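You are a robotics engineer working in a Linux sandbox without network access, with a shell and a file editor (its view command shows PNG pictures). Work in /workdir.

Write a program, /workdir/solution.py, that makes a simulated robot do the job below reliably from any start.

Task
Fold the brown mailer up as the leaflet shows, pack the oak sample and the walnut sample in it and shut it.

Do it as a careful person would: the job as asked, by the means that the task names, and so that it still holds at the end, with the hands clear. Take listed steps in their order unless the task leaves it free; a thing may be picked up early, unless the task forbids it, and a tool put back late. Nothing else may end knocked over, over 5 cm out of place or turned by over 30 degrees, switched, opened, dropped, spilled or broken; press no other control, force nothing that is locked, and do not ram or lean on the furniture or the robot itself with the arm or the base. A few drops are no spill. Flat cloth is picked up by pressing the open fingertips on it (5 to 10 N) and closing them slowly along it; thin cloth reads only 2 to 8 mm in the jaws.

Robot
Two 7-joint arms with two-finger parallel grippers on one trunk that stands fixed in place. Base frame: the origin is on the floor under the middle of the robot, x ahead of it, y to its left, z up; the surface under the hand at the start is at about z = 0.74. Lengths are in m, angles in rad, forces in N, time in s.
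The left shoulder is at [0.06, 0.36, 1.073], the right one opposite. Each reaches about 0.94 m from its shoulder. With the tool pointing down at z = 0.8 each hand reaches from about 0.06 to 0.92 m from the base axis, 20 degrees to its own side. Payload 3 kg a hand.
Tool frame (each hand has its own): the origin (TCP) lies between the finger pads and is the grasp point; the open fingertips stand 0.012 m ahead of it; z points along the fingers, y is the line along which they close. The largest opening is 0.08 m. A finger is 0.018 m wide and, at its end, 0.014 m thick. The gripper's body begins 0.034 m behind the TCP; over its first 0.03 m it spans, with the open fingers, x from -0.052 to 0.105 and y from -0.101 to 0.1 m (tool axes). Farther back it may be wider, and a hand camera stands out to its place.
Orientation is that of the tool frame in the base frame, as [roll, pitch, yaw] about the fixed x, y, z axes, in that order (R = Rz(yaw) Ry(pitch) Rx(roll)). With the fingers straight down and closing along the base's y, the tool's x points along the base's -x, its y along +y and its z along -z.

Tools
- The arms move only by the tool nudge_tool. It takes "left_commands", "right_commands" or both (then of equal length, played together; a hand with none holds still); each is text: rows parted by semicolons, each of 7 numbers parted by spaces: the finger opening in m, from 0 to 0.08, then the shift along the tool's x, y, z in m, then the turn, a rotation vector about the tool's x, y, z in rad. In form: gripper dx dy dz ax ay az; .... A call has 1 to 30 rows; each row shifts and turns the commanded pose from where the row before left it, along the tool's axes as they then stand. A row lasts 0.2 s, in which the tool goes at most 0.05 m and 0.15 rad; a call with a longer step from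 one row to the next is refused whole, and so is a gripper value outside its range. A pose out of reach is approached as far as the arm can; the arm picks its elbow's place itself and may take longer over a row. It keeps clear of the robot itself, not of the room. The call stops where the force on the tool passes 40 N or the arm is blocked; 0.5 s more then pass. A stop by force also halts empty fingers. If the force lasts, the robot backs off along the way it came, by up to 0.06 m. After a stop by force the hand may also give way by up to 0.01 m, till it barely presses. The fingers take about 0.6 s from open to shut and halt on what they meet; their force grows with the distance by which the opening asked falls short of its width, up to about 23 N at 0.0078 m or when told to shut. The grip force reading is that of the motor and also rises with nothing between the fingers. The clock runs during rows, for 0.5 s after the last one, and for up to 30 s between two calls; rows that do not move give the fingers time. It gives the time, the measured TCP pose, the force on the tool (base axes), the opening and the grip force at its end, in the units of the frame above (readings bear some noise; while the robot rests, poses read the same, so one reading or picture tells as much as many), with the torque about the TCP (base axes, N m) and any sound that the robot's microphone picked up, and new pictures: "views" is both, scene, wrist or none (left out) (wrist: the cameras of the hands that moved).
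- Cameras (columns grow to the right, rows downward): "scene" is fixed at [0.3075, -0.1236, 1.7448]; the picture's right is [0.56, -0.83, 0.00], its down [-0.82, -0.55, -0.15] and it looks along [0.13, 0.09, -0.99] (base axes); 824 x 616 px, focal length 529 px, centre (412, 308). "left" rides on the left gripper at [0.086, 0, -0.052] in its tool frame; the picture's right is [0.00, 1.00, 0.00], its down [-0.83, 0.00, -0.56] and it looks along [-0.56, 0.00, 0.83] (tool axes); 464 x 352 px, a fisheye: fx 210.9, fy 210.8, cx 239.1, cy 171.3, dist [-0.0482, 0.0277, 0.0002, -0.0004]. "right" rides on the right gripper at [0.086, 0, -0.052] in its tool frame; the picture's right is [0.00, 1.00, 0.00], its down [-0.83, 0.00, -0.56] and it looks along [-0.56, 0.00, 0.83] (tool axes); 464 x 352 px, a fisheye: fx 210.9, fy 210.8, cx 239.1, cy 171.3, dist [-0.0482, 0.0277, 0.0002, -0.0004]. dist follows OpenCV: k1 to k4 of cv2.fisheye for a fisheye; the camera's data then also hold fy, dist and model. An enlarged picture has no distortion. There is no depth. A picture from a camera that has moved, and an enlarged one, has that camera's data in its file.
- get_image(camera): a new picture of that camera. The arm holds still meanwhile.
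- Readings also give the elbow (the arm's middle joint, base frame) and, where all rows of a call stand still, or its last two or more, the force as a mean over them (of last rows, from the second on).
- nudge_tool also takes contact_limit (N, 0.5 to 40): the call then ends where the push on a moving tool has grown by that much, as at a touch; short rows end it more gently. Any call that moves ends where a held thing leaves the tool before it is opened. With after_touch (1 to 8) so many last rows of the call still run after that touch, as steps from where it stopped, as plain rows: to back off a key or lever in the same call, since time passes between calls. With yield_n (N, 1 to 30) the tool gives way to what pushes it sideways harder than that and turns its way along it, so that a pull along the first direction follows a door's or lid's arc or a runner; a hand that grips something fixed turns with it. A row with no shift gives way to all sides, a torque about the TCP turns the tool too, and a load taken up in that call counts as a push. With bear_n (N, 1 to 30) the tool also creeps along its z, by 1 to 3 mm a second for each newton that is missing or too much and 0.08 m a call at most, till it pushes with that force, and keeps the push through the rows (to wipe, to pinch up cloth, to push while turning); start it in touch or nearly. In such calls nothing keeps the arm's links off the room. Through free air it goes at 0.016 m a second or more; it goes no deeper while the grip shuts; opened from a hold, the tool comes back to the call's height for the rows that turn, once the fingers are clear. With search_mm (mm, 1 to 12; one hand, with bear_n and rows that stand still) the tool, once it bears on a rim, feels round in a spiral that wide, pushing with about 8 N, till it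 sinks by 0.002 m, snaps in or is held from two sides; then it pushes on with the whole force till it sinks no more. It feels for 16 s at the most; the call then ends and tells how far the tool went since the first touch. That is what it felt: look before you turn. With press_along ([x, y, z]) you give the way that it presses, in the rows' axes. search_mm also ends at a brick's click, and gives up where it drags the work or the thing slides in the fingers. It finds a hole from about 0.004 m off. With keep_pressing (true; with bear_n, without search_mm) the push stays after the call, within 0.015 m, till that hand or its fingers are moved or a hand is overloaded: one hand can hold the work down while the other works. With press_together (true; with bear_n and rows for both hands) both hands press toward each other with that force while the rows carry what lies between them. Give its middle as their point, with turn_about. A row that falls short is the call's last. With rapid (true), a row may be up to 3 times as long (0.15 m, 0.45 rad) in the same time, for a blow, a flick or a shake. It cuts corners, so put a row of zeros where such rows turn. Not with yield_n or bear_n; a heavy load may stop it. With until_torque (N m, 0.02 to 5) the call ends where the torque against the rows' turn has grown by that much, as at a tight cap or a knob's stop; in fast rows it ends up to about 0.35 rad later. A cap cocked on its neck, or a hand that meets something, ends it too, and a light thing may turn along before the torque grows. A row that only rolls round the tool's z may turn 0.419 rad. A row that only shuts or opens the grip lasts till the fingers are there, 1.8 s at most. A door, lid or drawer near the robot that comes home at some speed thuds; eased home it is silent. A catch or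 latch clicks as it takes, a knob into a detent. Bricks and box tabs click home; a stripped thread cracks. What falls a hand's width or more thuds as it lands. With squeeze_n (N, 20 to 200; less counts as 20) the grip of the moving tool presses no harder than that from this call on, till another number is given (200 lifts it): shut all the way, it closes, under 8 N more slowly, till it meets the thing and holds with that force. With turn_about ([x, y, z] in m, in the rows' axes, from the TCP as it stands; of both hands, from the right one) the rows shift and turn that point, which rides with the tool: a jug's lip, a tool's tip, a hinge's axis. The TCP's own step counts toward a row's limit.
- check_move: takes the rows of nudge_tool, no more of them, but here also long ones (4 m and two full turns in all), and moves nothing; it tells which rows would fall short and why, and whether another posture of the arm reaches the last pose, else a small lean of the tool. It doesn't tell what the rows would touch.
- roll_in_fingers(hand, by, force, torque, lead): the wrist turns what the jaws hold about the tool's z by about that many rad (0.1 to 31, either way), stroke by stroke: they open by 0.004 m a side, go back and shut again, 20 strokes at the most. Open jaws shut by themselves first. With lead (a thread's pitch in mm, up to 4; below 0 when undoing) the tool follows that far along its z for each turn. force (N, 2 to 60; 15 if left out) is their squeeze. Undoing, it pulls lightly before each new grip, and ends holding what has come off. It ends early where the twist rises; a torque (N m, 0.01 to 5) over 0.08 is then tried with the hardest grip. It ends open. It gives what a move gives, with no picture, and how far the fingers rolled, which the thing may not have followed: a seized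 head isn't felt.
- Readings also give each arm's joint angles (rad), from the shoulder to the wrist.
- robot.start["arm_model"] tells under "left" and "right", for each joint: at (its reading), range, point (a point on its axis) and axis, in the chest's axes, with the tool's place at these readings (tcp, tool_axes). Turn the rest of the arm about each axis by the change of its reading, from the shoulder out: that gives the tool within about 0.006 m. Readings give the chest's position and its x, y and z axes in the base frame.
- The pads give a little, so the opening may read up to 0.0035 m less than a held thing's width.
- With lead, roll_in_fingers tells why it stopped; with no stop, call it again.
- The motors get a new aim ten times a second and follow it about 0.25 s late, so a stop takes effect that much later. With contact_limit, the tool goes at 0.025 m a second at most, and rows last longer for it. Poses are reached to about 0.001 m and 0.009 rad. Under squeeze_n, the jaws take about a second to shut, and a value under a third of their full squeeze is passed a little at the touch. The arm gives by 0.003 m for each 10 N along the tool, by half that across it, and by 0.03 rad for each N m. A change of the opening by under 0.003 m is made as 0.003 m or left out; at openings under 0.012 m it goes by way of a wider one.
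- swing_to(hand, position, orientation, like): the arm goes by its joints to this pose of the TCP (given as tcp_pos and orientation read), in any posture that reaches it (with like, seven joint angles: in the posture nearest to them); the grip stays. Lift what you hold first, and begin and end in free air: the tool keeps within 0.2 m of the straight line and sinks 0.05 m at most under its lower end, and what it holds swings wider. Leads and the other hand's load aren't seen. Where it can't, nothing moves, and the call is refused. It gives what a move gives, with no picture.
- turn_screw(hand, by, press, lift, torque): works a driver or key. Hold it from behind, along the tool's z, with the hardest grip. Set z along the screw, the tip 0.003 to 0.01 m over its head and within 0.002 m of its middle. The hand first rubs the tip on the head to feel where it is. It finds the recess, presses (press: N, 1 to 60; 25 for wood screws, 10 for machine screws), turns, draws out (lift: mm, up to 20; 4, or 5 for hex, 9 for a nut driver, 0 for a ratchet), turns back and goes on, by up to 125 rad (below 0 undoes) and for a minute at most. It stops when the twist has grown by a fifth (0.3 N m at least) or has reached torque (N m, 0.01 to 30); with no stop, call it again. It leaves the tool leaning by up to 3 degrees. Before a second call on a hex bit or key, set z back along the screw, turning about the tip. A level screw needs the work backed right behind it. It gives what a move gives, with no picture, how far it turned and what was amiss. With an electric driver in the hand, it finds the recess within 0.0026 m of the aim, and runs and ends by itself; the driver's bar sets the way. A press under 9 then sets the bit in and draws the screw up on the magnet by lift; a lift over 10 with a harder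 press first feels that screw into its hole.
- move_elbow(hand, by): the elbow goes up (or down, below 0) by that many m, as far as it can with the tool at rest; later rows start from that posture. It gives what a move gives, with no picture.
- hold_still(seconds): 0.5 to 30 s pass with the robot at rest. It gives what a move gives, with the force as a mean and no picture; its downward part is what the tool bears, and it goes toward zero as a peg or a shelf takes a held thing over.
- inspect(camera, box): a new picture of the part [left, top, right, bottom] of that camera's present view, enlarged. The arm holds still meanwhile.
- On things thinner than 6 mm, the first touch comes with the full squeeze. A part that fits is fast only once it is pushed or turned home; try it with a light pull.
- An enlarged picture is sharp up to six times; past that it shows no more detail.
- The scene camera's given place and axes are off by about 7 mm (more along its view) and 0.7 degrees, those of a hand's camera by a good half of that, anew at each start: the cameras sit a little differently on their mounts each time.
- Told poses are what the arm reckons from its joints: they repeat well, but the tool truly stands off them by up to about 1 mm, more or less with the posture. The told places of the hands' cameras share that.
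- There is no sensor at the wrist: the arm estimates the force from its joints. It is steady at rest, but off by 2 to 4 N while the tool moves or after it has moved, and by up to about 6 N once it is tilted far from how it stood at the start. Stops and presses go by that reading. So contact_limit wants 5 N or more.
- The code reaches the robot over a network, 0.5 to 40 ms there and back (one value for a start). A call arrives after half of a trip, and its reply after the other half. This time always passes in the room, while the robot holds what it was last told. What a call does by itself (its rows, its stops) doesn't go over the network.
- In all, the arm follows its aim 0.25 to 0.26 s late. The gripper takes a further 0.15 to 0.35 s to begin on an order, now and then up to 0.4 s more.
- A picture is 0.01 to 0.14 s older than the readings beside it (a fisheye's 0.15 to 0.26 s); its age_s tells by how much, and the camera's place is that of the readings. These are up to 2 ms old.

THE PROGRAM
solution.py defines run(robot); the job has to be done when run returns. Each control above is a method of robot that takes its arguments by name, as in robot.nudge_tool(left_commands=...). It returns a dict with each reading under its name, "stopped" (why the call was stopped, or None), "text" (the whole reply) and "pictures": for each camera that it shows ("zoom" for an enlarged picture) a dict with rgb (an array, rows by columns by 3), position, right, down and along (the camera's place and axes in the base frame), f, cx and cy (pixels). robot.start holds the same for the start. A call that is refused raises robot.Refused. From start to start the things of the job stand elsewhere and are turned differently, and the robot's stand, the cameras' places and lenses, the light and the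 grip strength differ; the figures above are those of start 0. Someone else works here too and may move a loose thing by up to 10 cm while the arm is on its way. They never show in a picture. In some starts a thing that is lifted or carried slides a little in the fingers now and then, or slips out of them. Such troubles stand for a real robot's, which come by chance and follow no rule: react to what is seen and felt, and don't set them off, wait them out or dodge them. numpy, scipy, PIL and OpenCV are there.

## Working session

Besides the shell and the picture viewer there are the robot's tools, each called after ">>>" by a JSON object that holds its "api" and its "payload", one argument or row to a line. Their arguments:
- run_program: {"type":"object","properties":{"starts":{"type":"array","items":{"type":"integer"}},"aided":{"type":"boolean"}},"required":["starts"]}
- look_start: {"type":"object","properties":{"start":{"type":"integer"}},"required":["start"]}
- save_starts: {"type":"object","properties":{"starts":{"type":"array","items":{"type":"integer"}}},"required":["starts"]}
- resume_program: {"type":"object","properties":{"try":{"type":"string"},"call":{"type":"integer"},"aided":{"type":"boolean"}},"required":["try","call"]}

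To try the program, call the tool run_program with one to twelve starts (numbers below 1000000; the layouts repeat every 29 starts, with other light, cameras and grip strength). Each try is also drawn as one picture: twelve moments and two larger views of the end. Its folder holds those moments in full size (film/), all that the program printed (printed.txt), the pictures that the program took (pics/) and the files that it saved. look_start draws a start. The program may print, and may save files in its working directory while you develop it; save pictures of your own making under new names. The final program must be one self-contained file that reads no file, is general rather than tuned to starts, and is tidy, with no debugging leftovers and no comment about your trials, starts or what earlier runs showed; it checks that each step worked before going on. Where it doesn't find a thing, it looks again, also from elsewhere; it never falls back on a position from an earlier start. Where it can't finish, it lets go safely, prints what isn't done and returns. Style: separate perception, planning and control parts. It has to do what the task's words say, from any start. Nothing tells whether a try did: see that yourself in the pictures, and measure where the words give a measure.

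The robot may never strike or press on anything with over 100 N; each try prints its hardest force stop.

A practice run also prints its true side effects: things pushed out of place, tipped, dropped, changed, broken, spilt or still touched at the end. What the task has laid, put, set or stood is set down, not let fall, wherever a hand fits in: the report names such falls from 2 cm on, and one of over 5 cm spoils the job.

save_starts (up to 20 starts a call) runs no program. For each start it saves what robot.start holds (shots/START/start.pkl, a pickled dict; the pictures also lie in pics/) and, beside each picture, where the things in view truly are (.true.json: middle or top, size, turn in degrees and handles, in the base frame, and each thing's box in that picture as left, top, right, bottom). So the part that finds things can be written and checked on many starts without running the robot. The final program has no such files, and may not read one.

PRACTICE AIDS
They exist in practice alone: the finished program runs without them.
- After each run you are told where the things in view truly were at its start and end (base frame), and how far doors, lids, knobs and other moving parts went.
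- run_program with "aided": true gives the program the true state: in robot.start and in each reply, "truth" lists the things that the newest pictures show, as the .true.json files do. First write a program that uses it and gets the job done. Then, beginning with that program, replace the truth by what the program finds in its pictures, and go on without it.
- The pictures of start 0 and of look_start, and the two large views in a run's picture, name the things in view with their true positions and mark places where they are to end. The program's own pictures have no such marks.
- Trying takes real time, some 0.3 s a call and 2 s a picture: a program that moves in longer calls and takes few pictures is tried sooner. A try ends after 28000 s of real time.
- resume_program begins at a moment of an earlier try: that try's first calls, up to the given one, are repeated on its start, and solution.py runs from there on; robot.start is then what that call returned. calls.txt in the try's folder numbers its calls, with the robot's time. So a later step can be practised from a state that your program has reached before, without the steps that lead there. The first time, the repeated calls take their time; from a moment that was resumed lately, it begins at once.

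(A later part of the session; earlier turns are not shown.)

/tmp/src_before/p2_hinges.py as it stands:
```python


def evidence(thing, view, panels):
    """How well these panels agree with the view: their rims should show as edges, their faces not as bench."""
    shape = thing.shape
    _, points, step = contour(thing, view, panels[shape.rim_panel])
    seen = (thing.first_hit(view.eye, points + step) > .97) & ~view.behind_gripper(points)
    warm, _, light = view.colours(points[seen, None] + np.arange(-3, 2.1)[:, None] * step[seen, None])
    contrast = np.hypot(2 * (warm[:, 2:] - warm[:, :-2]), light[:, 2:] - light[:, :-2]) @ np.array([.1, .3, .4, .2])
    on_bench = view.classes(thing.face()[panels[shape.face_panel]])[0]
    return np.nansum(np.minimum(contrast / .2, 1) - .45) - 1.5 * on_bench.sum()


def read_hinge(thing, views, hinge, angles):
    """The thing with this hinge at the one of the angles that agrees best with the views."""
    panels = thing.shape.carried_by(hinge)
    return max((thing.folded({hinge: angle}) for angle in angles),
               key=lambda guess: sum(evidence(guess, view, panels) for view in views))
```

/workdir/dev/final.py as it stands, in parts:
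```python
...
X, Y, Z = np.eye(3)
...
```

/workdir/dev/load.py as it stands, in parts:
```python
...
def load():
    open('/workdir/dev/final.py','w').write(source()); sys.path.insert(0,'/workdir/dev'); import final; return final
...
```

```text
truly, at the end (base frame, m): brown mailer right wall top middle [0.521, -0.026, 0.803], turned to 87.9 degrees (shut 90.0, open 0.0); mailer leaflet middle [0.856, 0.17, 0.873], turned -90.0 degrees; brown mailer right lid wing middle [0.522, -0.018, 0.778], turned to 89.0 degrees (shut 90.0, open 0.0); brown mailer right outer wall middle [0.521, -0.03, 0.772], turned to 89.5 degrees (shut 90.0, open 0.0); brown mailer right inner wall middle [0.521, -0.022, 0.773], turned to 91.4 degrees (shut 90.0, open 0.0); brown mailer left wall top middle [0.531, 0.154, 0.803], turned to 89.6 degrees (shut 90.0, open 0.0); brown mailer lid middle [0.526, 0.064, 0.8], turned to 91.4 degrees (shut 90.0, open 0.0); brown mailer left lid wing middle [0.531, 0.146, 0.778], turned to 89.5 degrees (shut 90.0, open 0.0); brown mailer left outer wall middle [0.531, 0.157, 0.772], turned to 89.5 degrees (shut 90.0, open 0.0); brown mailer front wall middle [0.469, 0.067, 0.772], turned to 89.3 degrees (shut 90.0, open 0.0); brown mailer left inner wall middle [0.53, 0.15, 0.773], turned to 89.8 degrees (shut 90.0, open 0.0); brown mailer back wall middle [0.582, 0.061, 0.772], turned to 91.0 degrees (shut 90.0, open 0.0); end bracket middle [0.525, -0.338, 0.757], turned 5.0 degrees; knurled screw middle [0.718, 0.543, 0.764], turned 90.0 degrees; chain link middle [0.413, -0.425, 0.757], turned 0.0 degrees
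truly, parts that move: brown mailer right outer wall turns from 90 (shut) to 0 (open) degrees: -0 at the start, -1 to 90.4 on the way, 89.5 at the end; brown mailer right back ear turns from 90 (shut) to 0 (open) degrees: 0 at the start, -13.6 to 142.1 on the way, 89.5 at the end; brown mailer right wall top turns from 90 (shut) to 0 (open) degrees: 0 at the start, -0.3 to 98.2 on the way, 87.9 at the end; brown mailer right inner wall turns from 90 (shut) to 0 (open) degrees: 0 at the start, 0 to 109.6 on the way, 91.4 at the end; brown mailer right front ear turns from 90 (shut) to 0 (open) degrees: -0 at the start, -13.2 to 144 on the way, 89.5 at the end; brown mailer back wall turns from 90 (shut) to 0 (open) degrees: -0 at the start, -0 to 142.6 on the way, 91 at the end; brown mailer right lid wing turns from 90 (shut) to 0 (open) degrees: 0 at the start, -0.4 to 148.6 on the way, 89 at the end; brown mailer front wall turns from 90 (shut) to 0 (open) degrees: 0 at the start, 0 to 141.2 on the way, 89.3 at the end
Could not pack the second sample: stopped in row 4 (right hand): the held thing left the tool; the commanded pose is now the measured one
The samples are packed and the mailer is shut.

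start 313: the program ran to its end; ended at 869 s after 485 calls; force stops 2, the hardest at 40 N; side effects: none; picture: runs/105_start313/film.png
truly, at the start (base frame, m): brown mailer middle [0.44, 0.195, 0.741], turned 156.0 degrees; oak sample middle [0.489, -0.158, 0.748], turned 49.0 degrees; brown mailer inside top [0.439, 0.192, 0.743], turned 156.0 degrees; walnut sample middle [0.667, -0.083, 0.748], turned 80.0 degrees; brown mailer left lid wing middle [0.465, -0.005, 0.741], turned to 0.0 degrees (shut 90.0, open 0.0); brown mailer front wall middle [0.476, 0.274, 0.741], turned to 0.0 degrees (shut 90.0, open 0.0); brown mailer left back ear middle [0.51, 0.07, 0.741], turned to 0.0 degrees (shut 90.0, open 0.0); brown mailer right front ear middle [0.371, 0.321, 0.741], turned to -0.0 degrees (shut 90.0, open 0.0); brown mailer left front ear middle [0.58, 0.226, 0.741], turned to -0.0 degrees (shut 90.0, open 0.0); brown mailer right outer wall middle [0.327, 0.246, 0.741], turned to -0.0 degrees (shut 90.0, open 0.0); brown mailer left outer wall middle [0.553, 0.145, 0.741], turned to -0.0 degrees (shut 90.0, open 0.0); brown mailer back wall middle [0.405, 0.116, 0.741], turned to -0.0 degrees (shut 90.0, open 0.0); brown mailer tuck flap middle [0.336, -0.036, 0.741], turned to -0.0 degrees (shut 90.0, open 0.0); brown mailer lid middle [0.37, 0.038, 0.741], turned to -0.0 degrees (shut 90.0, open 0.0); brown mailer right wall top middle [0.296, 0.26, 0.741], turned to -0.0 degrees (shut 90.0, open 0.0); brown mailer left wall top middle [0.584, 0.131, 0.741], turned to 0.0 degrees (shut 90.0, open 0.0)
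truly, at the end (base frame, m): brown mailer right wall top middle [0.514, -0.025, 0.803], turned to 89.3 degrees (shut 90.0, open 0.0); brown mailer right lid wing middle [0.515, -0.017, 0.778], turned to 89.4 degrees (shut 90.0, open 0.0); brown mailer right outer wall middle [0.514, -0.028, 0.772], turned to 89.5 degrees (shut 90.0, open 0.0); brown mailer right inner wall middle [0.514, -0.021, 0.773], turned to 90.0 degrees (shut 90.0, open 0.0); brown mailer left wall top middle [0.523, 0.155, 0.803], turned to 90.2 degrees (shut 90.0, open 0.0); mailer leaflet middle [0.863, 0.115, 0.873], turned -89.0 degrees; brown mailer lid middle [0.519, 0.065, 0.8], turned to 91.4 degrees (shut 90.0, open 0.0); brown mailer left lid wing middle [0.523, 0.147, 0.778], turned to 89.0 degrees (shut 90.0, open 0.0); brown mailer left outer wall middle [0.523, 0.158, 0.772], turned to 89.5 degrees (shut 90.0, open 0.0); brown mailer left inner wall middle [0.523, 0.151, 0.772], turned to 89.1 degrees (shut 90.0, open 0.0); brown mailer front wall middle [0.462, 0.068, 0.772], turned to 89.3 degrees (shut 90.0, open 0.0); brown mailer tuck flap middle [0.465, 0.068, 0.771], turned to 88.2 degrees (shut 90.0, open 0.0); brown mailer back wall middle [0.574, 0.062, 0.772], turned to 91.0 degrees (shut 90.0, open 0.0); end bracket middle [0.525, -0.338, 0.757], turned 5.0 degrees; knurled screw middle [0.718, 0.543, 0.764], turned 90.0 degrees; chain link middle [0.413, -0.425, 0.757], turned 0.0 degrees
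truly, parts that move: brown mailer left lid wing turns from 90 (shut) to 0 (open) degrees: 0 at the start, 0 to 150 on the way, 89 at the end; brown mailer front wall turns from 90 (shut) to 0 (open) degrees: 0 at the start, 0 to 140.1 on the way, 89.3 at the end; brown mailer left back ear turns from 90 (shut) to 0 (open) degrees: 0 at the start, -15.8 to 140.7 on the way, 89.5 at the end; brown mailer right front ear turns from 90 (shut) to 0 (open) degrees: -0 at the start, -10.8 to 143.9 on the way, 89.5 at the end; brown mailer left front ear turns from 90 (shut) to 0 (open) degrees: -0 at the start, -10.8 to 148.9 on the way, 89.5 at the end; brown mailer right outer wall turns from 90 (shut) to 0 (open) degrees: -0 at the start, -1.9 to 90.4 on the way, 89.5 at the end; brown mailer left outer wall turns from 90 (shut) to 0 (open) degrees: -0 at the start, -0 to 90.4 on the way, 89.5 at the end; brown mailer back wall turns from 90 (shut) to 0 (open) degrees: -0 at the start, -0 to 143.3 on the way, 91 at the end
Could not lay the blank in place: stopped in row 17 (right hand): the force on the tool passed its limit at 40 N (the readings are from after the stop); the commanded pose is now the measured one
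Could not fold the right ears: the mailer did not come along
The samples are packed and the mailer is shut.

start 297: the program ran to its end; ended at 812 s after 466 calls; force stops 0; side effects: none; picture: runs/105_start297/film.png
truly, at the start (base frame, m): brown mailer middle [0.451, 0.134, 0.741], turned -9.0 degrees; oak sample middle [0.402, -0.104, 0.748], turned 33.0 degrees; brown mailer inside top [0.452, 0.138, 0.743], turned -9.0 degrees; walnut sample middle [0.722, -0.066, 0.748], turned 156.0 degrees; brown mailer right lid wing middle [0.58, 0.29, 0.741], turned to 0.0 degrees (shut 90.0, open 0.0); brown mailer lid middle [0.477, 0.305, 0.741], turned to -0.0 degrees (shut 90.0, open 0.0); brown mailer tuck flap middle [0.489, 0.386, 0.741], turned to -0.0 degrees (shut 90.0, open 0.0); brown mailer right back ear middle [0.578, 0.202, 0.741], turned to 0.0 degrees (shut 90.0, open 0.0); brown mailer back wall middle [0.464, 0.22, 0.741], turned to -0.0 degrees (shut 90.0, open 0.0); brown mailer left lid wing middle [0.374, 0.321, 0.741], turned to 0.0 degrees (shut 90.0, open 0.0); mailer leaflet middle [0.844, 0.226, 0.873], turned -82.0 degrees; brown mailer right outer wall middle [0.574, 0.116, 0.741], turned to -0.0 degrees (shut 90.0, open 0.0); brown mailer right wall top middle [0.607, 0.111, 0.741], turned to 0.0 degrees (shut 90.0, open 0.0); brown mailer right inner wall middle [0.64, 0.106, 0.741], turned to 0.0 degrees (shut 90.0, open 0.0); brown mailer left back ear middle [0.35, 0.236, 0.741], turned to 0.0 degrees (shut 90.0, open 0.0); red sanding drum middle [0.543, 0.593, 0.75], turned 90.0 degrees
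truly, at the end (base frame, m): brown mailer right wall top middle [0.52, 0.027, 0.803], turned to 88.7 degrees (shut 90.0, open 0.0); mailer leaflet middle [0.844, 0.226, 0.873], turned -82.0 degrees; brown mailer right lid wing middle [0.521, 0.035, 0.778], turned to 90.3 degrees (shut 90.0, open 0.0); brown mailer right outer wall middle [0.52, 0.023, 0.772], turned to 89.5 degrees (shut 90.0, open 0.0); brown mailer right inner wall middle [0.52, 0.03, 0.773], turned to 90.6 degrees (shut 90.0, open 0.0); brown mailer left wall top middle [0.525, 0.207, 0.803], turned to 89.2 degrees (shut 90.0, open 0.0); brown mailer lid middle [0.523, 0.117, 0.8], turned to 91.3 degrees (shut 90.0, open 0.0); brown mailer left lid wing middle [0.526, 0.199, 0.778], turned to 89.0 degrees (shut 90.0, open 0.0); brown mailer left outer wall middle [0.525, 0.21, 0.772], turned to 89.5 degrees (shut 90.0, open 0.0); brown mailer front wall middle [0.466, 0.118, 0.772], turned to 89.3 degrees (shut 90.0, open 0.0); brown mailer left inner wall middle [0.525, 0.203, 0.773], turned to 90.1 degrees (shut 90.0, open 0.0); brown mailer back wall middle [0.578, 0.115, 0.772], turned to 91.1 degrees (shut 90.0, open 0.0); end bracket middle [0.525, -0.288, 0.757], turned 5.0 degrees; knurled screw middle [0.718, 0.593, 0.764], turned 90.0 degrees; chain link middle [0.413, -0.375, 0.757], turned 0.0 degrees; screw stand middle [0.718, 0.623, 0.753], turned -90.0 degrees
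truly, parts that move: brown mailer right lid wing turns from 90 (shut) to 0 (open) degrees: 0 at the start, 0 to 152.4 on the way, 90.3 at the end; brown mailer lid turns from 90 (shut) to 0 (open) degrees: -0 at the start, -0 to 91.3 on the way, 91.3 at the end; brown mailer tuck flap turns from 90 (shut) to 0 (open) degrees: -0 at the start, -20.1 to 117.5 on the way, 88.3 at the end; brown mailer right back ear turns from 90 (shut) to 0 (open) degrees: 0 at the start, -14.5 to 141.4 on the way, 89.5 at the end; brown mailer back wall turns from 90 (shut) to 0 (open) degrees: -0 at the start, -0 to 143 on the way, 91.1 at the end; brown mailer left lid wing turns from 90 (shut) to 0 (open) degrees: 0 at the start, 0 to 150.1 on the way, 89 at the end; brown mailer right outer wall turns from 90 (shut) to 0 (open) degrees: -0 at the start, -1.2 to 90.4 on the way, 89.5 at the end; brown mailer right wall top turns from 90 (shut) to 0 (open) degrees: 0 at the start, -0.3 to 97.7 on the way, 88.7 at the end
The samples are packed and the mailer is shut.

start 290: the program ran to its end; ended at 747 s after 422 calls; force stops 0; side effects: none; picture: runs/105_start290/film.png
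truly, at the start (base frame, m): brown mailer middle [0.397, 0.05, 0.741], turned -93.0 degrees; oak sample middle [0.394, -0.258, 0.748], turned 83.0 degrees; brown mailer inside top [0.401, 0.05, 0.743], turned -93.0 degrees; walnut sample middle [0.621, -0.184, 0.748], turned -27.0 degrees; brown mailer left lid wing middle [0.576, 0.144, 0.741], turned to 0.0 degrees (shut 90.0, open 0.0); end bracket middle [0.525, -0.438, 0.757], turned 5.0 degrees; brown mailer left back ear middle [0.49, 0.16, 0.741], turned to 0.0 degrees (shut 90.0, open 0.0); brown mailer lid middle [0.569, 0.04, 0.741], turned to -0.0 degrees (shut 90.0, open 0.0); brown mailer tuck flap middle [0.651, 0.035, 0.741], turned to -0.0 degrees (shut 90.0, open 0.0); chain link middle [0.413, -0.525, 0.757], turned 0.0 degrees; brown mailer back wall middle [0.484, 0.045, 0.741], turned to -0.0 degrees (shut 90.0, open 0.0); brown mailer right inner wall middle [0.386, -0.141, 0.741], turned to 0.0 degrees (shut 90.0, open 0.0); brown mailer left wall top middle [0.407, 0.208, 0.741], turned to 0.0 degrees (shut 90.0, open 0.0); brown mailer left outer wall middle [0.405, 0.174, 0.741], turned to -0.0 degrees (shut 90.0, open 0.0); brown mailer left inner wall middle [0.409, 0.241, 0.741], turned to 0.0 degrees (shut 90.0, open 0.0); brown mailer right wall top middle [0.388, -0.108, 0.741], turned to 0.0 degrees (shut 90.0, open 0.0)
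truly, at the end (base frame, m): brown mailer right wall top middle [0.526, -0.052, 0.803], turned to 89.3 degrees (shut 90.0, open 0.0); brown mailer right lid wing middle [0.527, -0.044, 0.778], turned to 89.0 degrees (shut 90.0, open 0.0); brown mailer right outer wall middle [0.526, -0.055, 0.772], turned to 89.5 degrees (shut 90.0, open 0.0); brown mailer right inner wall middle [0.526, -0.048, 0.773], turned to 90.0 degrees (shut 90.0, open 0.0); brown mailer left wall top middle [0.531, 0.129, 0.803], turned to 89.2 degrees (shut 90.0, open 0.0); brown mailer lid middle [0.529, 0.038, 0.8], turned to 91.4 degrees (shut 90.0, open 0.0); brown mailer left lid wing middle [0.531, 0.121, 0.778], turned to 89.2 degrees (shut 90.0, open 0.0); brown mailer front wall middle [0.472, 0.04, 0.772], turned to 89.3 degrees (shut 90.0, open 0.0); brown mailer left outer wall middle [0.531, 0.132, 0.772], turned to 89.5 degrees (shut 90.0, open 0.0); brown mailer left inner wall middle [0.531, 0.125, 0.773], turned to 90.2 degrees (shut 90.0, open 0.0); mailer leaflet middle [0.861, 0.013, 0.873], turned -87.0 degrees; knurled screw middle [0.718, 0.443, 0.764], turned 90.0 degrees; brown mailer back wall middle [0.584, 0.037, 0.772], turned to 91.1 degrees (shut 90.0, open 0.0); screw stand middle [0.718, 0.473, 0.753], turned -90.0 degrees; knurled screw middle [0.718, 0.503, 0.764], turned 90.0 degrees; red sanding drum middle [0.543, 0.443, 0.75], turned 90.0 degrees
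truly, parts that move: brown mailer left lid wing turns from 90 (shut) to 0 (open) degrees: 0 at the start, -0.3 to 150.6 on the way, 89.2 at the end; brown mailer left back ear turns from 90 (shut) to 0 (open) degrees: 0 at the start, -14.9 to 144 on the way, 89.5 at the end; brown mailer lid turns from 90 (shut) to 0 (open) degrees: -0 at the start, -0 to 91.4 on the way, 91.4 at the end; brown mailer tuck flap turns from 90 (shut) to 0 (open) degrees: -0 at the start, -19.3 to 113.6 on the way, 88.2 at the end; brown mailer back wall turns from 90 (shut) to 0 (open) degrees: -0 at the start, -0 to 143.2 on the way, 91.1 at the end; brown mailer right inner wall turns from 90 (shut) to 0 (open) degrees: 0 at the start, 0 to 104 on the way, 90 at the end; brown mailer left wall top turns from 90 (shut) to 0 (open) degrees: 0 at the start, -0.3 to 98.6 on the way, 89.2 at the end; brown mailer left outer wall turns from 90 (shut) to 0 (open) degrees: -0 at the start, -0 to 90.4 on the way, 89.5 at the end
The samples are packed and the mailer is shut.

start 291: the program ran to its end; ended at 744 s after 422 calls; force stops 0; side effects: none; picture: runs/105_start291/film.png
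truly, at the start (base frame, m): brown mailer middle [0.459, 0.042, 0.741], turned -97.0 degrees; oak sample middle [0.474, -0.322, 0.748], turned 7.0 degrees; brown mailer inside top [0.463, 0.041, 0.743], turned -97.0 degrees; walnut sample middle [0.594, -0.222, 0.748], turned -96.0 degrees; end bracket middle [0.525, -0.438, 0.757], turned 5.0 degrees; brown mailer left back ear middle [0.559, 0.145, 0.741], turned to 0.0 degrees (shut 90.0, open 0.0); brown mailer back wall middle [0.546, 0.031, 0.741], turned to -0.0 degrees (shut 90.0, open 0.0); brown mailer left lid wing middle [0.644, 0.124, 0.741], turned to 0.0 degrees (shut 90.0, open 0.0); brown mailer left outer wall middle [0.475, 0.165, 0.741], turned to -0.0 degrees (shut 90.0, open 0.0); brown mailer lid middle [0.631, 0.02, 0.741], turned to -0.0 degrees (shut 90.0, open 0.0); brown mailer left wall top middle [0.479, 0.198, 0.741], turned to 0.0 degrees (shut 90.0, open 0.0); brown mailer left inner wall middle [0.483, 0.231, 0.741], turned to 0.0 degrees (shut 90.0, open 0.0); chain link middle [0.413, -0.525, 0.757], turned 0.0 degrees; brown mailer right inner wall middle [0.436, -0.148, 0.741], turned to 0.0 degrees (shut 90.0, open 0.0); brown mailer tuck flap middle [0.712, 0.01, 0.741], turned to -0.0 degrees (shut 90.0, open 0.0); brown mailer left front ear middle [0.389, 0.166, 0.741], turned to -0.0 degrees (shut 90.0, open 0.0)
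truly, at the end (base frame, m): brown mailer right wall top middle [0.516, -0.05, 0.803], turned to 89.4 degrees (shut 90.0, open 0.0); brown mailer right lid wing middle [0.517, -0.042, 0.778], turned to 89.4 degrees (shut 90.0, open 0.0); brown mailer right outer wall middle [0.516, -0.054, 0.772], turned to 89.5 degrees (shut 90.0, open 0.0); brown mailer right inner wall middle [0.516, -0.047, 0.773], turned to 89.9 degrees (shut 90.0, open 0.0); brown mailer left wall top middle [0.529, 0.13, 0.803], turned to 89.8 degrees (shut 90.0, open 0.0); brown mailer lid middle [0.523, 0.04, 0.8], turned to 91.4 degrees (shut 90.0, open 0.0); brown mailer left lid wing middle [0.53, 0.122, 0.778], turned to 89.0 degrees (shut 90.0, open 0.0); brown mailer left outer wall middle [0.53, 0.133, 0.772], turned to 89.5 degrees (shut 90.0, open 0.0); brown mailer left inner wall middle [0.529, 0.126, 0.773], turned to 89.6 degrees (shut 90.0, open 0.0); brown mailer front wall middle [0.466, 0.044, 0.772], turned to 89.3 degrees (shut 90.0, open 0.0); knurled screw middle [0.718, 0.443, 0.764], turned 90.0 degrees; brown mailer back wall middle [0.578, 0.035, 0.772], turned to 91.1 degrees (shut 90.0, open 0.0); mailer leaflet middle [0.867, -0.019, 0.873], turned -88.0 degrees; screw stand middle [0.718, 0.473, 0.753], turned -90.0 degrees; red sanding drum middle [0.543, 0.443, 0.75], turned 90.0 degrees; green polishing drum middle [0.628, 0.483, 0.749], turned 90.0 degrees
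truly, parts that move: brown mailer left back ear turns from 90 (shut) to 0 (open) degrees: 0 at the start, -14.8 to 144.1 on the way, 89.5 at the end; brown mailer back wall turns from 90 (shut) to 0 (open) degrees: -0 at the start, -0 to 143.2 on the way, 91.1 at the end; brown mailer left lid wing turns from 90 (shut) to 0 (open) degrees: 0 at the start, 0 to 153.2 on the way, 89 at the end; brown mailer left outer wall turns from 90 (shut) to 0 (open) degrees: -0 at the start, -0 to 90.4 on the way, 89.5 at the end; brown mailer lid turns from 90 (shut) to 0 (open) degrees: -0 at the start, -0 to 91.4 on the way, 91.4 at the end; brown mailer left wall top turns from 90 (shut) to 0 (open) degrees: 0 at the start, -0.3 to 99.2 on the way, 89.8 at the end; brown mailer left inner wall turns from 90 (shut) to 0 (open) degrees: 0 at the start, 0 to 103.9 on the way, 89.6 at the end; brown mailer right inner wall turns from 90 (shut) to 0 (open) degrees: 0 at the start, 0 to 105.2 on the way, 89.9 at the end
The samples are packed and the mailer is shut.

start 292: the program ran to its end; ended at 828 s after 471 calls; force stops 0; side effects: none; picture: runs/105_start292/film.png
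truly, at the start (base frame, m): brown mailer middle [0.44, 0.146, 0.741], turned -113.0 degrees; oak sample middle [0.383, -0.144, 0.748], turned -51.0 degrees; brown mailer inside top [0.443, 0.144, 0.743], turned -113.0 degrees; walnut sample middle [0.632, -0.129, 0.748], turned 123.0 degrees; end bracket middle [0.525, -0.288, 0.757], turned 5.0 degrees; brown mailer left outer wall middle [0.489, 0.26, 0.741], turned to -0.0 degrees (shut 90.0, open 0.0); brown mailer left back ear middle [0.564, 0.217, 0.741], turned to 0.0 degrees (shut 90.0, open 0.0); brown mailer back wall middle [0.52, 0.111, 0.741], turned to -0.0 degrees (shut 90.0, open 0.0); brown mailer left wall top middle [0.502, 0.291, 0.741], turned to 0.0 degrees (shut 90.0, open 0.0); brown mailer left front ear middle [0.407, 0.286, 0.741], turned to -0.0 degrees (shut 90.0, open 0.0); brown mailer front wall middle [0.36, 0.18, 0.741], turned to 0.0 degrees (shut 90.0, open 0.0); brown mailer left inner wall middle [0.515, 0.321, 0.741], turned to 0.0 degrees (shut 90.0, open 0.0); brown mailer left lid wing middle [0.64, 0.173, 0.741], turned to 0.0 degrees (shut 90.0, open 0.0); brown mailer lid middle [0.598, 0.078, 0.741], turned to -0.0 degrees (shut 90.0, open 0.0); brown mailer right lid wing middle [0.557, -0.019, 0.741], turned to 0.0 degrees (shut 90.0, open 0.0); chain link middle [0.413, -0.375, 0.757], turned 0.0 degrees
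truly, at the end (base frame, m): brown mailer right wall top middle [0.518, 0.009, 0.803], turned to 88.8 degrees (shut 90.0, open 0.0); brown mailer right lid wing middle [0.519, 0.017, 0.778], turned to 89.9 degrees (shut 90.0, open 0.0); brown mailer right outer wall middle [0.518, 0.006, 0.772], turned to 89.5 degrees (shut 90.0, open 0.0); brown mailer right inner wall middle [0.518, 0.013, 0.773], turned to 90.5 degrees (shut 90.0, open 0.0); brown mailer left wall top middle [0.529, 0.189, 0.803], turned to 89.5 degrees (shut 90.0, open 0.0); mailer leaflet middle [0.877, 0.155, 0.873], turned -90.0 degrees; brown mailer lid middle [0.524, 0.099, 0.8], turned to 91.3 degrees (shut 90.0, open 0.0); brown mailer left lid wing middle [0.53, 0.181, 0.778], turned to 89.0 degrees (shut 90.0, open 0.0); brown mailer left outer wall middle [0.53, 0.193, 0.772], turned to 89.5 degrees (shut 90.0, open 0.0); brown mailer front wall middle [0.467, 0.103, 0.772], turned to 89.3 degrees (shut 90.0, open 0.0); brown mailer left inner wall middle [0.529, 0.185, 0.773], turned to 89.8 degrees (shut 90.0, open 0.0); brown mailer back wall middle [0.579, 0.096, 0.772], turned to 91.1 degrees (shut 90.0, open 0.0); end bracket middle [0.525, -0.288, 0.757], turned 5.0 degrees; knurled screw middle [0.718, 0.593, 0.764], turned 90.0 degrees; chain link middle [0.413, -0.375, 0.757], turned 0.0 degrees
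truly, parts that move: brown mailer left outer wall turns from 90 (shut) to 0 (open) degrees: -0 at the start, -0 to 90.3 on the way, 89.5 at the end; brown mailer left back ear turns from 90 (shut) to 0 (open) degrees: 0 at the start, -16.5 to 143.5 on the way, 89.5 at the end; brown mailer back wall turns from 90 (shut) to 0 (open) degrees: -0 at the start, -0 to 143.6 on the way, 91.1 at the end; brown mailer left wall top turns from 90 (shut) to 0 (open) degrees: 0 at the start, -0.3 to 98.1 on the way, 89.5 at the end; brown mailer left front ear turns from 90 (shut) to 0 (open) degrees: -0 at the start, -13.3 to 145.9 on the way, 89.5 at the end; brown mailer front wall turns from 90 (shut) to 0 (open) degrees: 0 at the start, 0 to 141.2 on the way, 89.3 at the end; brown mailer left inner wall turns from 90 (shut) to 0 (open) degrees: 0 at the start, -0.1 to 105.8 on the way, 89.8 at the end; brown mailer left lid wing turns from 90 (shut) to 0 (open) degrees: 0 at the start, -0.3 to 150.2 on the way, 89 at the end
Could not fold the front wall: the front wall stands at 12 degrees
The samples are packed and the mailer is shut.

start 295: the program ran to its end; ended at 858 s after 513 calls; force stops 0; side effects: none; picture: runs/105_start295/film.png
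truly, at the start (base frame, m): brown mailer middle [0.5, 0.191, 0.741], turned -91.0 degrees; oak sample middle [0.518, -0.194, 0.748], turned -164.0 degrees; brown mailer inside top [0.504, 0.191, 0.743], turned -91.0 degrees; walnut sample middle [0.715, -0.066, 0.748], turned 161.0 degrees; brown mailer left back ear middle [0.587, 0.305, 0.741], turned to 0.0 degrees (shut 90.0, open 0.0); brown mailer left lid wing middle [0.674, 0.294, 0.741], turned to 0.0 degrees (shut 90.0, open 0.0); brown mailer back wall middle [0.587, 0.19, 0.741], turned to -0.0 degrees (shut 90.0, open 0.0); brown mailer left outer wall middle [0.501, 0.315, 0.741], turned to -0.0 degrees (shut 90.0, open 0.0); brown mailer lid middle [0.673, 0.19, 0.741], turned to -0.0 degrees (shut 90.0, open 0.0); brown mailer left wall top middle [0.502, 0.349, 0.741], turned to 0.0 degrees (shut 90.0, open 0.0); brown mailer left inner wall middle [0.502, 0.382, 0.741], turned to 0.0 degrees (shut 90.0, open 0.0); brown mailer tuck flap middle [0.754, 0.189, 0.741], turned to -0.0 degrees (shut 90.0, open 0.0); brown mailer left front ear middle [0.416, 0.307, 0.741], turned to -0.0 degrees (shut 90.0, open 0.0); end bracket middle [0.625, -0.288, 0.757], turned 5.0 degrees; brown mailer right back ear middle [0.585, 0.075, 0.741], turned to 0.0 degrees (shut 90.0, open 0.0); brown mailer front wall middle [0.413, 0.192, 0.741], turned to 0.0 degrees (shut 90.0, open 0.0)
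truly, at the end (base frame, m): brown mailer right wall top middle [0.514, -0.031, 0.803], turned to 88.7 degrees (shut 90.0, open 0.0); brown mailer right lid wing middle [0.514, -0.022, 0.778], turned to 90.9 degrees (shut 90.0, open 0.0); brown mailer right outer wall middle [0.513, -0.034, 0.772], turned to 89.5 degrees (shut 90.0, open 0.0); brown mailer right inner wall middle [0.514, -0.027, 0.773], turned to 90.7 degrees (shut 90.0, open 0.0); brown mailer left wall top middle [0.515, 0.15, 0.803], turned to 89.5 degrees (shut 90.0, open 0.0); brown mailer lid middle [0.515, 0.06, 0.8], turned to 91.3 degrees (shut 90.0, open 0.0); brown mailer left lid wing middle [0.516, 0.142, 0.778], turned to 89.0 degrees (shut 90.0, open 0.0); brown mailer left outer wall middle [0.516, 0.153, 0.772], turned to 89.5 degrees (shut 90.0, open 0.0); brown mailer front wall middle [0.458, 0.06, 0.772], turned to 89.3 degrees (shut 90.0, open 0.0); brown mailer left inner wall middle [0.515, 0.146, 0.773], turned to 89.8 degrees (shut 90.0, open 0.0); brown mailer tuck flap middle [0.461, 0.06, 0.771], turned to 88.3 degrees (shut 90.0, open 0.0); brown mailer back wall middle [0.57, 0.059, 0.772], turned to 91.1 degrees (shut 90.0, open 0.0); end bracket middle [0.625, -0.288, 0.757], turned 5.0 degrees; mailer leaflet middle [0.951, 0.109, 0.873], turned -89.0 degrees; chain link middle [0.513, -0.375, 0.757], turned 0.0 degrees
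truly, parts that move: brown mailer left back ear turns from 90 (shut) to 0 (open) degrees: 0 at the start, -13.6 to 141.3 on the way, 89.5 at the end; brown mailer left lid wing turns from 90 (shut) to 0 (open) degrees: 0 at the start, -0.2 to 152.5 on the way, 89 at the end; brown mailer back wall turns from 90 (shut) to 0 (open) degrees: -0 at the start, -0 to 142.6 on the way, 91.1 at the end; brown mailer left outer wall turns from 90 (shut) to 0 (open) degrees: -0 at the start, -0 to 90.4 on the way, 89.5 at the end; brown mailer lid turns from 90 (shut) to 0 (open) degrees: -0 at the start, -0 to 91.3 on the way, 91.3 at the end; brown mailer left wall top turns from 90 (shut) to 0 (open) degrees: 0 at the start, -0.4 to 99.1 on the way, 89.5 at the end; brown mailer left inner wall turns from 90 (shut) to 0 (open) degrees: 0 at the start, 0 to 103.8 on the way, 89.8 at the end; brown mailer tuck flap turns from 90 (shut) to 0 (open) degrees: -0 at the start, -19.3 to 117.9 on the way, 88.3 at the end
Could not pack the second sample: the sample has slid in the jaws
The samples are packed and the mailer is shut.
```

```bash
cd /workdir && ls runs/105_start293/pics | tail -14; ls runs/105_start293/film; cat runs/105_start293/pics/$(ls runs/105_start293/pics | grep json | tail -1) | head -c 600; cat dev/held.py | head -30
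```

```text
559_right.json
559_right.png
572_left.json
572_left.png
573_right.json
573_right.png
579_left.json
579_left.png
580_right.json
580_right.png
596_left.json
596_left.png
597_right.json
597_right.png
00_0s.png
01_37s.png
02_77s.png
03_104s.png
04_151s.png
05_218s.png
06_305s.png
07_430s.png
08_595s.png
09_695s.png
10_815s.png
11_907s.png
{"position": [0.4542, -0.0942, 1.1144], "right": [-0.8503, -0.0116, -0.5262], "down": [-0.3052, 0.8255, 0.4748], "along": [0.4289, 0.5642, -0.7055], "f": 210.9, "cx": 239.1, "cy": 171.3, "fy": 210.8, "dist": [-0.0482, 0.0277, 0.0002, -0.0004], "model": "fisheye", "age_s": 0.18}from replay import *
for d in sorted(sum([glob.glob('/workdir/runs/'+a) for a in sys.argv[1:]],[])):
    R=Run(d.split('/')[-1]); out=[]
    for m in re.finditer('nnnhgghgn',R.names):
        v=R.view(m.end()-1,49); h=v.hand
        usual=F.Frame(h.tip-24*h.axes[:,0]*(1,1,0)-6*F.Z,np.degrees(np.arctan2(h.axes[1,0],h.axes[0,0]))+180)
        t=F.fit(F.Thing(F.SAMPLE,usual),[v]); out.append('%.2f %s'%(F.support(t,[v]),usual.local(t.frame.origin)))
    print(d[-8:],*out,sep=' | ',flush=True)
```

```bash
cd /workdir && cat > dev/proof.py <<'EOF'
"""for each try: the box seen from above before the lid is shut, and at the end"""
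import sys,glob,json,cv2,numpy as np
tiles=[]
def crop(f,target,half=125,size=210):
    j=json.load(open(f[:-4]+'.json')); im=cv2.imread(f); R=np.array([j['right'],j['down'],j['along']]); p=np.array(j['position'])
    w=target-p; dist=np.linalg.norm(w); w/=dist; r=np.cross(w,[0,0,1.]); r/=np.linalg.norm(r); dn=np.cross(w,r)
    g=np.linspace(-half,half,size)/1e3/dist; X,Y=np.meshgrid(g,g); P=(w+X[...,None]*r+Y[...,None]*dn)@R.T
    uv=cv2.fisheye.projectPoints(P.reshape(1,-1,3),np.zeros(3),np.zeros(3),np.array([[j['f'],0,j['cx']],[0,j['fy'],j['cy']],[0,0,1.]]),np.array(j['dist']))[0].reshape(size,size,2).astype('f4')
    return cv2.remap(im,uv[...,0],uv[...,1],cv2.INTER_CUBIC)
for d in sorted(glob.glob('/workdir/runs/'+sys.argv[1])):
    fs=sorted(f for f in glob.glob(d+'/pics/*.png') if 'scene' not in f); pairs=[fs[i:i+2] for i in range(len(fs)-14,len(fs),2)]
    c=np.mean([json.load(open(f[:-4]+'.json'))['position'] for f in pairs[-3]],0); t=np.array([.52,c[1],.77])
    row=np.hstack([crop(pairs[-3][0],t),crop(pairs[-3][1],t),crop(pairs[-1][1],t)])
    cv2.putText(row,d.split('start')[1],(4,16),0,.55,(0,255,255),2); tiles.append(row)
while len(tiles)%2: tiles.append(tiles[0]*0)
cv2.imwrite('/workdir/dev/proof.png',np.vstack([np.hstack(tiles[i:i+2]) for i in range(0,len(tiles),2)]))
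EOF
python3 dev/proof.py '105_*'
```

```text
(no output)
```

View /workdir/dev/proof.png

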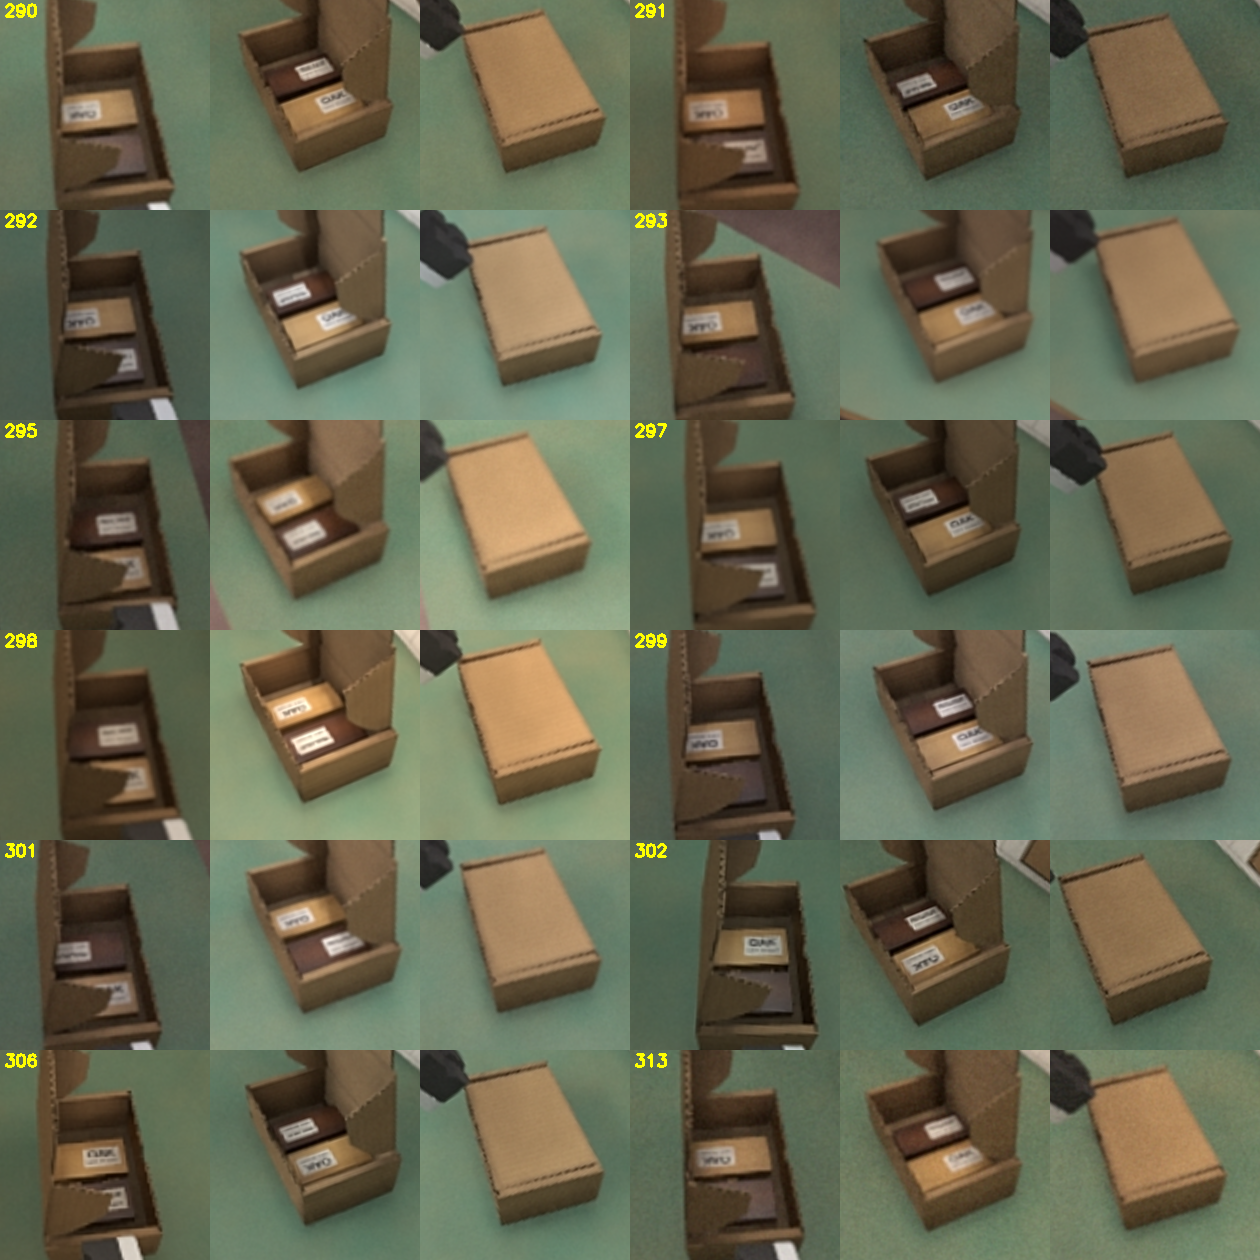

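```bash
cd /workdir && ls runs/105_start313/pics | grep png | tr '\n' ' ' | cut -c1-1500; echo; awk '{printf "%s:%s:%s ", $1,$2,substr($4,1,1)}' runs/105_start313/calls.txt | cut -c700-3300
```

```text
000_left.png 000_right.png 000_scene.png 005_left.png 006_right.png 015_left.png 016_right.png 023_left.png 024_right.png 028_left.png 029_right.png 032_left.png 033_right.png 040_left.png 041_right.png 046_left.png 047_right.png 052_left.png 053_right.png 058_right.png 061_right.png 065_right.png 078_left.png 079_right.png 084_right.png 087_right.png 091_right.png 104_left.png 105_right.png 111_left.png 112_right.png 128_left.png 129_right.png 135_left.png 136_right.png 147_left.png 148_right.png 154_left.png 155_right.png 172_left.png 173_right.png 179_left.png 180_right.png 191_left.png 192_right.png 198_left.png 199_right.png 221_left.png 222_right.png 228_left.png 229_right.png 237_left.png 238_right.png 243_left.png 244_right.png 249_left.png 250_right.png 259_left.png 260_right.png 265_left.png 266_right.png 280_left.png 281_right.png 286_left.png 287_right.png 302_left.png 303_right.png 308_left.png 309_right.png 326_right.png 352_left.png 353_right.png 358_left.png 359_right.png 371_left.png 397_left.png 398_right.png 403_left.png 404_right.png 409_right.png 412_right.png 415_right.png 422_left.png 423_right.png 425_right.png 434_left.png 435_right.png 439_left.png 440_right.png 445_right.png 448_right.png 451_right.png 458_left.png 459_right.png 462_right.png 470_left.png 471_right.png 476_left.png 477_right.png 491_left.png 492_right.png 497_left.png 498_right.png 512_left.png 513_right.png 518_left.png 519_right.png 536_left.png 537_right.png 

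5:n 73:88.5:h 74:88.6:g 75:89.3:n 76:90.4:h 77:90.4:g 78:91.2:n 79:92.5:n 80:94.3:n 81:96.6:n 82:98.5:n 83:100.3:n 84:101.2:n 85:103.4:n 86:106.2:s 87:107.2:h 88:107.3:g 89:107.3:g 90:113.0:s 91:115.1:s 92:117.0:n 93:118.1:h 94:118.1:g 95:118.2:g 96:120.0:n 97:126.6:n 98:130.4:n 99:131.0:n 100:132.4:n 101:133.7:n 102:135.1:n 103:137.0:n 104:140.4:s 105:142.4:s 106:143.5:h 107:143.5:g 108:143.6:g 109:147.6:s 110:149.4:s 111:151.3:n 112:152.3:h 113:152.4:g 114:152.4:g 115:154.3:n 116:160.6:n 117:161.6:n 118:162.7:n 119:167.3:n 120:170.0:s 121:175.4:s 122:176.4:h 123:176.4:g 124:176.5:g 125:179.3:s 126:180.4:s 127:182.8:n 128:183.8:h 129:183.8:g 130:183.9:g 131:186.4:n 132:188.1:n 133:189.5:n 134:192.4:n 135:195.3:n 136:201.9:n 137:203.4:n 138:205.8:n 139:213.3:h 140:216.1:n 141:217.0:n 142:220.1:n 143:221.2:h 144:221.2:g 145:221.2:g 146:224.3:s 147:227.0:s 148:229.9:n 149:230.9:h 150:230.9:g 151:231.0:g 152:233.4:n 153:234.4:n 154:236.1:n 155:237.5:n 156:241.2:n 157:243.8:n 158:245.1:n 159:247.8:n 160:248.8:h 161:248.9:g 162:248.9:g 163:250.8:s 164:254.7:s 165:257.4:n 166:258.5:h 167:258.5:g 168:258.5:g 169:261.0:n 170:261.7:n 171:263.2:n 172:267.2:n 173:270.8:n 174:272.5:n 175:277.5:n 176:279.4:n 177:281.8:n 178:285.3:n 179:291.2:n 180:294.6:n 181:296.7:n 182:305.3:h 183:309.0:n 184:309.8:n 185:312.9:n 186:314.0:h 187:314.0:g 188:314.0:g 189:316.2:s 190:320.6:s 191:322.7:n 192:323.8:h 193:323.8:g 194:323.8:g 195:325.9:n 196:327.6:n 197:331.5:n 198:333.3:n 199:334.6:n 200:337.9:n 201:339.0:h 202:339.0:g 203:339.1:g 204:342.3:s 205:343.4:s 206:344.4:h 207:344.5:g 208:344.5:g 209:347.1:s 210:349.7:s 211:351.9:n 212:352.9:h 213:352.9:g 214:353.0:g 215:355.0:n 216:356.7:n 217:359.9:n 218:362.4:n 219:363.6:n 220:366.1:n 221:367.2:h 222:367.2:g 223:367.2:g 224:371.2:s 225:374.5:s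 226:376.8:n 227:377.9:h 228:377.9:g 229:377.9:g 230:380.6:n 231:386.0:n 232:388.0:n 233:394.5:h 234:398.2:n 235:402.8:n 236:409.3:h 237:411.7:n 238:412.8:n 239:415.5:n 240:416.6:h 241:416.6:g 242:416.6:g 243:419.8:s 244:423.4:s 245:426.3:n 246:427.3:h 247:427.3:g 248:427.4:g 249:430.0:n 250:431.0:n 251:436.3:n 252:438.3:n 253:444.8:h 254:448.6:n 255:453.1:n 256:459.6:h 257:462.0:n 258:463.1:n 259:465.5:n 260:466.6:h 261:466.6:g 262:466.6:g 263:471.1:s 264:477.4:s 265:479.7:n 266:480.7:h 267:480.7:g 268:480.8:g 269:482.8:n 270:484.5:n 271:485.7:n 272:487.2:n 273:488.8:n 274:491.7:n 275:494.0:n 276:496.5:n 277:498.0:n 278:502.6:n 279:506.7:n 280:511.5:n 281:514.6:n 282:515.7:h 283:515.7:g 284:517.5:n 285:518.9:n 286:520.8:n 287:523.2:n 288:524.8:n 289:525.7:n 290:526.7:n 291:527.6:n 292:53
```

```bash
cd /workdir/runs/105_start313/pics && python3 - <<'EOF'
import cv2,numpy as np
n=['221_left','228_left','237_left','243_left','249_left','259_left']
ims=[cv2.imread(k+'.png') for k in n]
for k,i in zip(n,ims): cv2.putText(i,k,(4,16),0,.55,(0,255,255),2)
cv2.imwrite('/workdir/dev/m.png',np.vstack([np.hstack(ims[:3]),np.hstack(ims[3:])]))
EOF
cd /workdir; cat dev/replay.py; sed -n '/^class Scene/,$p' src/p2b_scene.py; sed -n '/^def follow/,$p' src/p2_hinges.py src/p1_perception.py | head -70
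```

```text
"""views out of an unaided run's pictures"""
import sys,glob,json,re; sys.path.insert(0,'/workdir/dev')
from lk import *
np.set_printoptions(precision=1,suppress=True,linewidth=200)
class Run:
    def __init__(s,d):
        s.C=[l.split() for l in open('/workdir/runs/%s/calls.txt'%d) if l[0].isdigit()]; s.names=''.join(c[3][0] for c in s.C)
        P=[p for p in sorted(glob.glob('/workdir/runs/%s/pics/*.png'%d)) if '/000_' not in p]
        s.B=dict(zip([int(c[0]) for c in s.C if c[3]=='get_image'],P)); s.cams={h:F.Camera() for h in F.HANDS}
        k=s.names.index('nhggnhggnhgg'); s.cal=k; first=min(s.B); s.view(first),s.view(first+1)
        V=[s.view(k+i) for i in (3,4,7,8,11,12)]; F.learn_shift(V[::2]); F.learn_shift(V[1::2])
        s.sc=F.Scene(None); s.sc.set_height(740.3); s.sc.find_mailer([s.view(first),s.view(first+1)],[]); s.sc.follow_mailer(V,True)
    def view(s,n,gap=80):
        p=s.B[n]; J=json.load(open(p[:-3]+'json')); J=J.get('camera',J) if 'along' not in J else J; J['rgb']=cv2.imread(p)[...,::-1]
        a,d,r=(np.array(J[k]) for k in ('along','down','right')); c,sn=np.cos(np.radians(34)),np.sin(np.radians(34))
        A=np.c_[-sn*a-c*d,r,c*a-sn*d]; tip=np.array(J['position'])*1e3-A@F.CAMERA_PLACE
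        return F.View(J,s.cams['left' if 'left' in p else 'right'],F.Way(tip,A,gap))
class Scene:
    """What is known of the mailer and of the samples that still lie on the bench."""

    def __init__(self, robot):
        self.robot = robot
        self.cameras = {hand: Camera() for hand in HANDS}
        self.mailer = Thing(MAILER, Frame(BENCH_HEIGHT * Z, 0))
        self.samples = []

    @property
    def height(self):
        return self.mailer.frame.origin[2]

    def set_height(self, z):
        frame = self.mailer.frame
        self.mailer = self.mailer.at(Frame(vec(*frame.origin[:2], z), frame.yaw))

    def look(self, hands=HANDS):
        reading = self.robot.hold_still(seconds=.5)
        return [View(self.robot.get_image(camera=hand)["pictures"][hand], self.cameras[hand], hand_pose(reading, hand))
                for hand in hands]

    def follow_mailer(self, views, calibrate=False):
        found = follow(self.mailer, views, calibrate)
        self.mailer = found or self.mailer
        return bool(found)

    def find_mailer(self, views, doubtful):
        """Find the mailer near its known place or anywhere else, and read the doubtful hinges."""
        known = self.mailer
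        self.read(views, *doubtful)
        found = follow(self.mailer, views) or find(self.mailer, views) or (doubtful and find(known, views))
        self.mailer = found or known
        if found:
            self.read(views, *doubtful)
        return bool(found)

    def find_samples(self, views, count):
        self.samples, model = [], Thing(SAMPLE, Frame(self.height * Z, 0))
        for _ in range(count):
            found = find(model, views, [self.mailer, *self.samples], yaws=range(0, 180, 10))
            if not found:
                return False
            self.samples.append(found)
        return True

    def expect(self, angles):
        self.mailer = self.mailer.folded(angles)

    def read(self, views, *hinges):
        for hinge in hinges:
            self.mailer = read_hinge(self.mailer, views, hinge, np.arange(0, 110, 2))

    def lacking(self, folds):
        """The hinges that stand under their least angles."""
        return [hinge for hinge, (_, least) in folds.items() if self.mailer.angle(hinge) < least]
```

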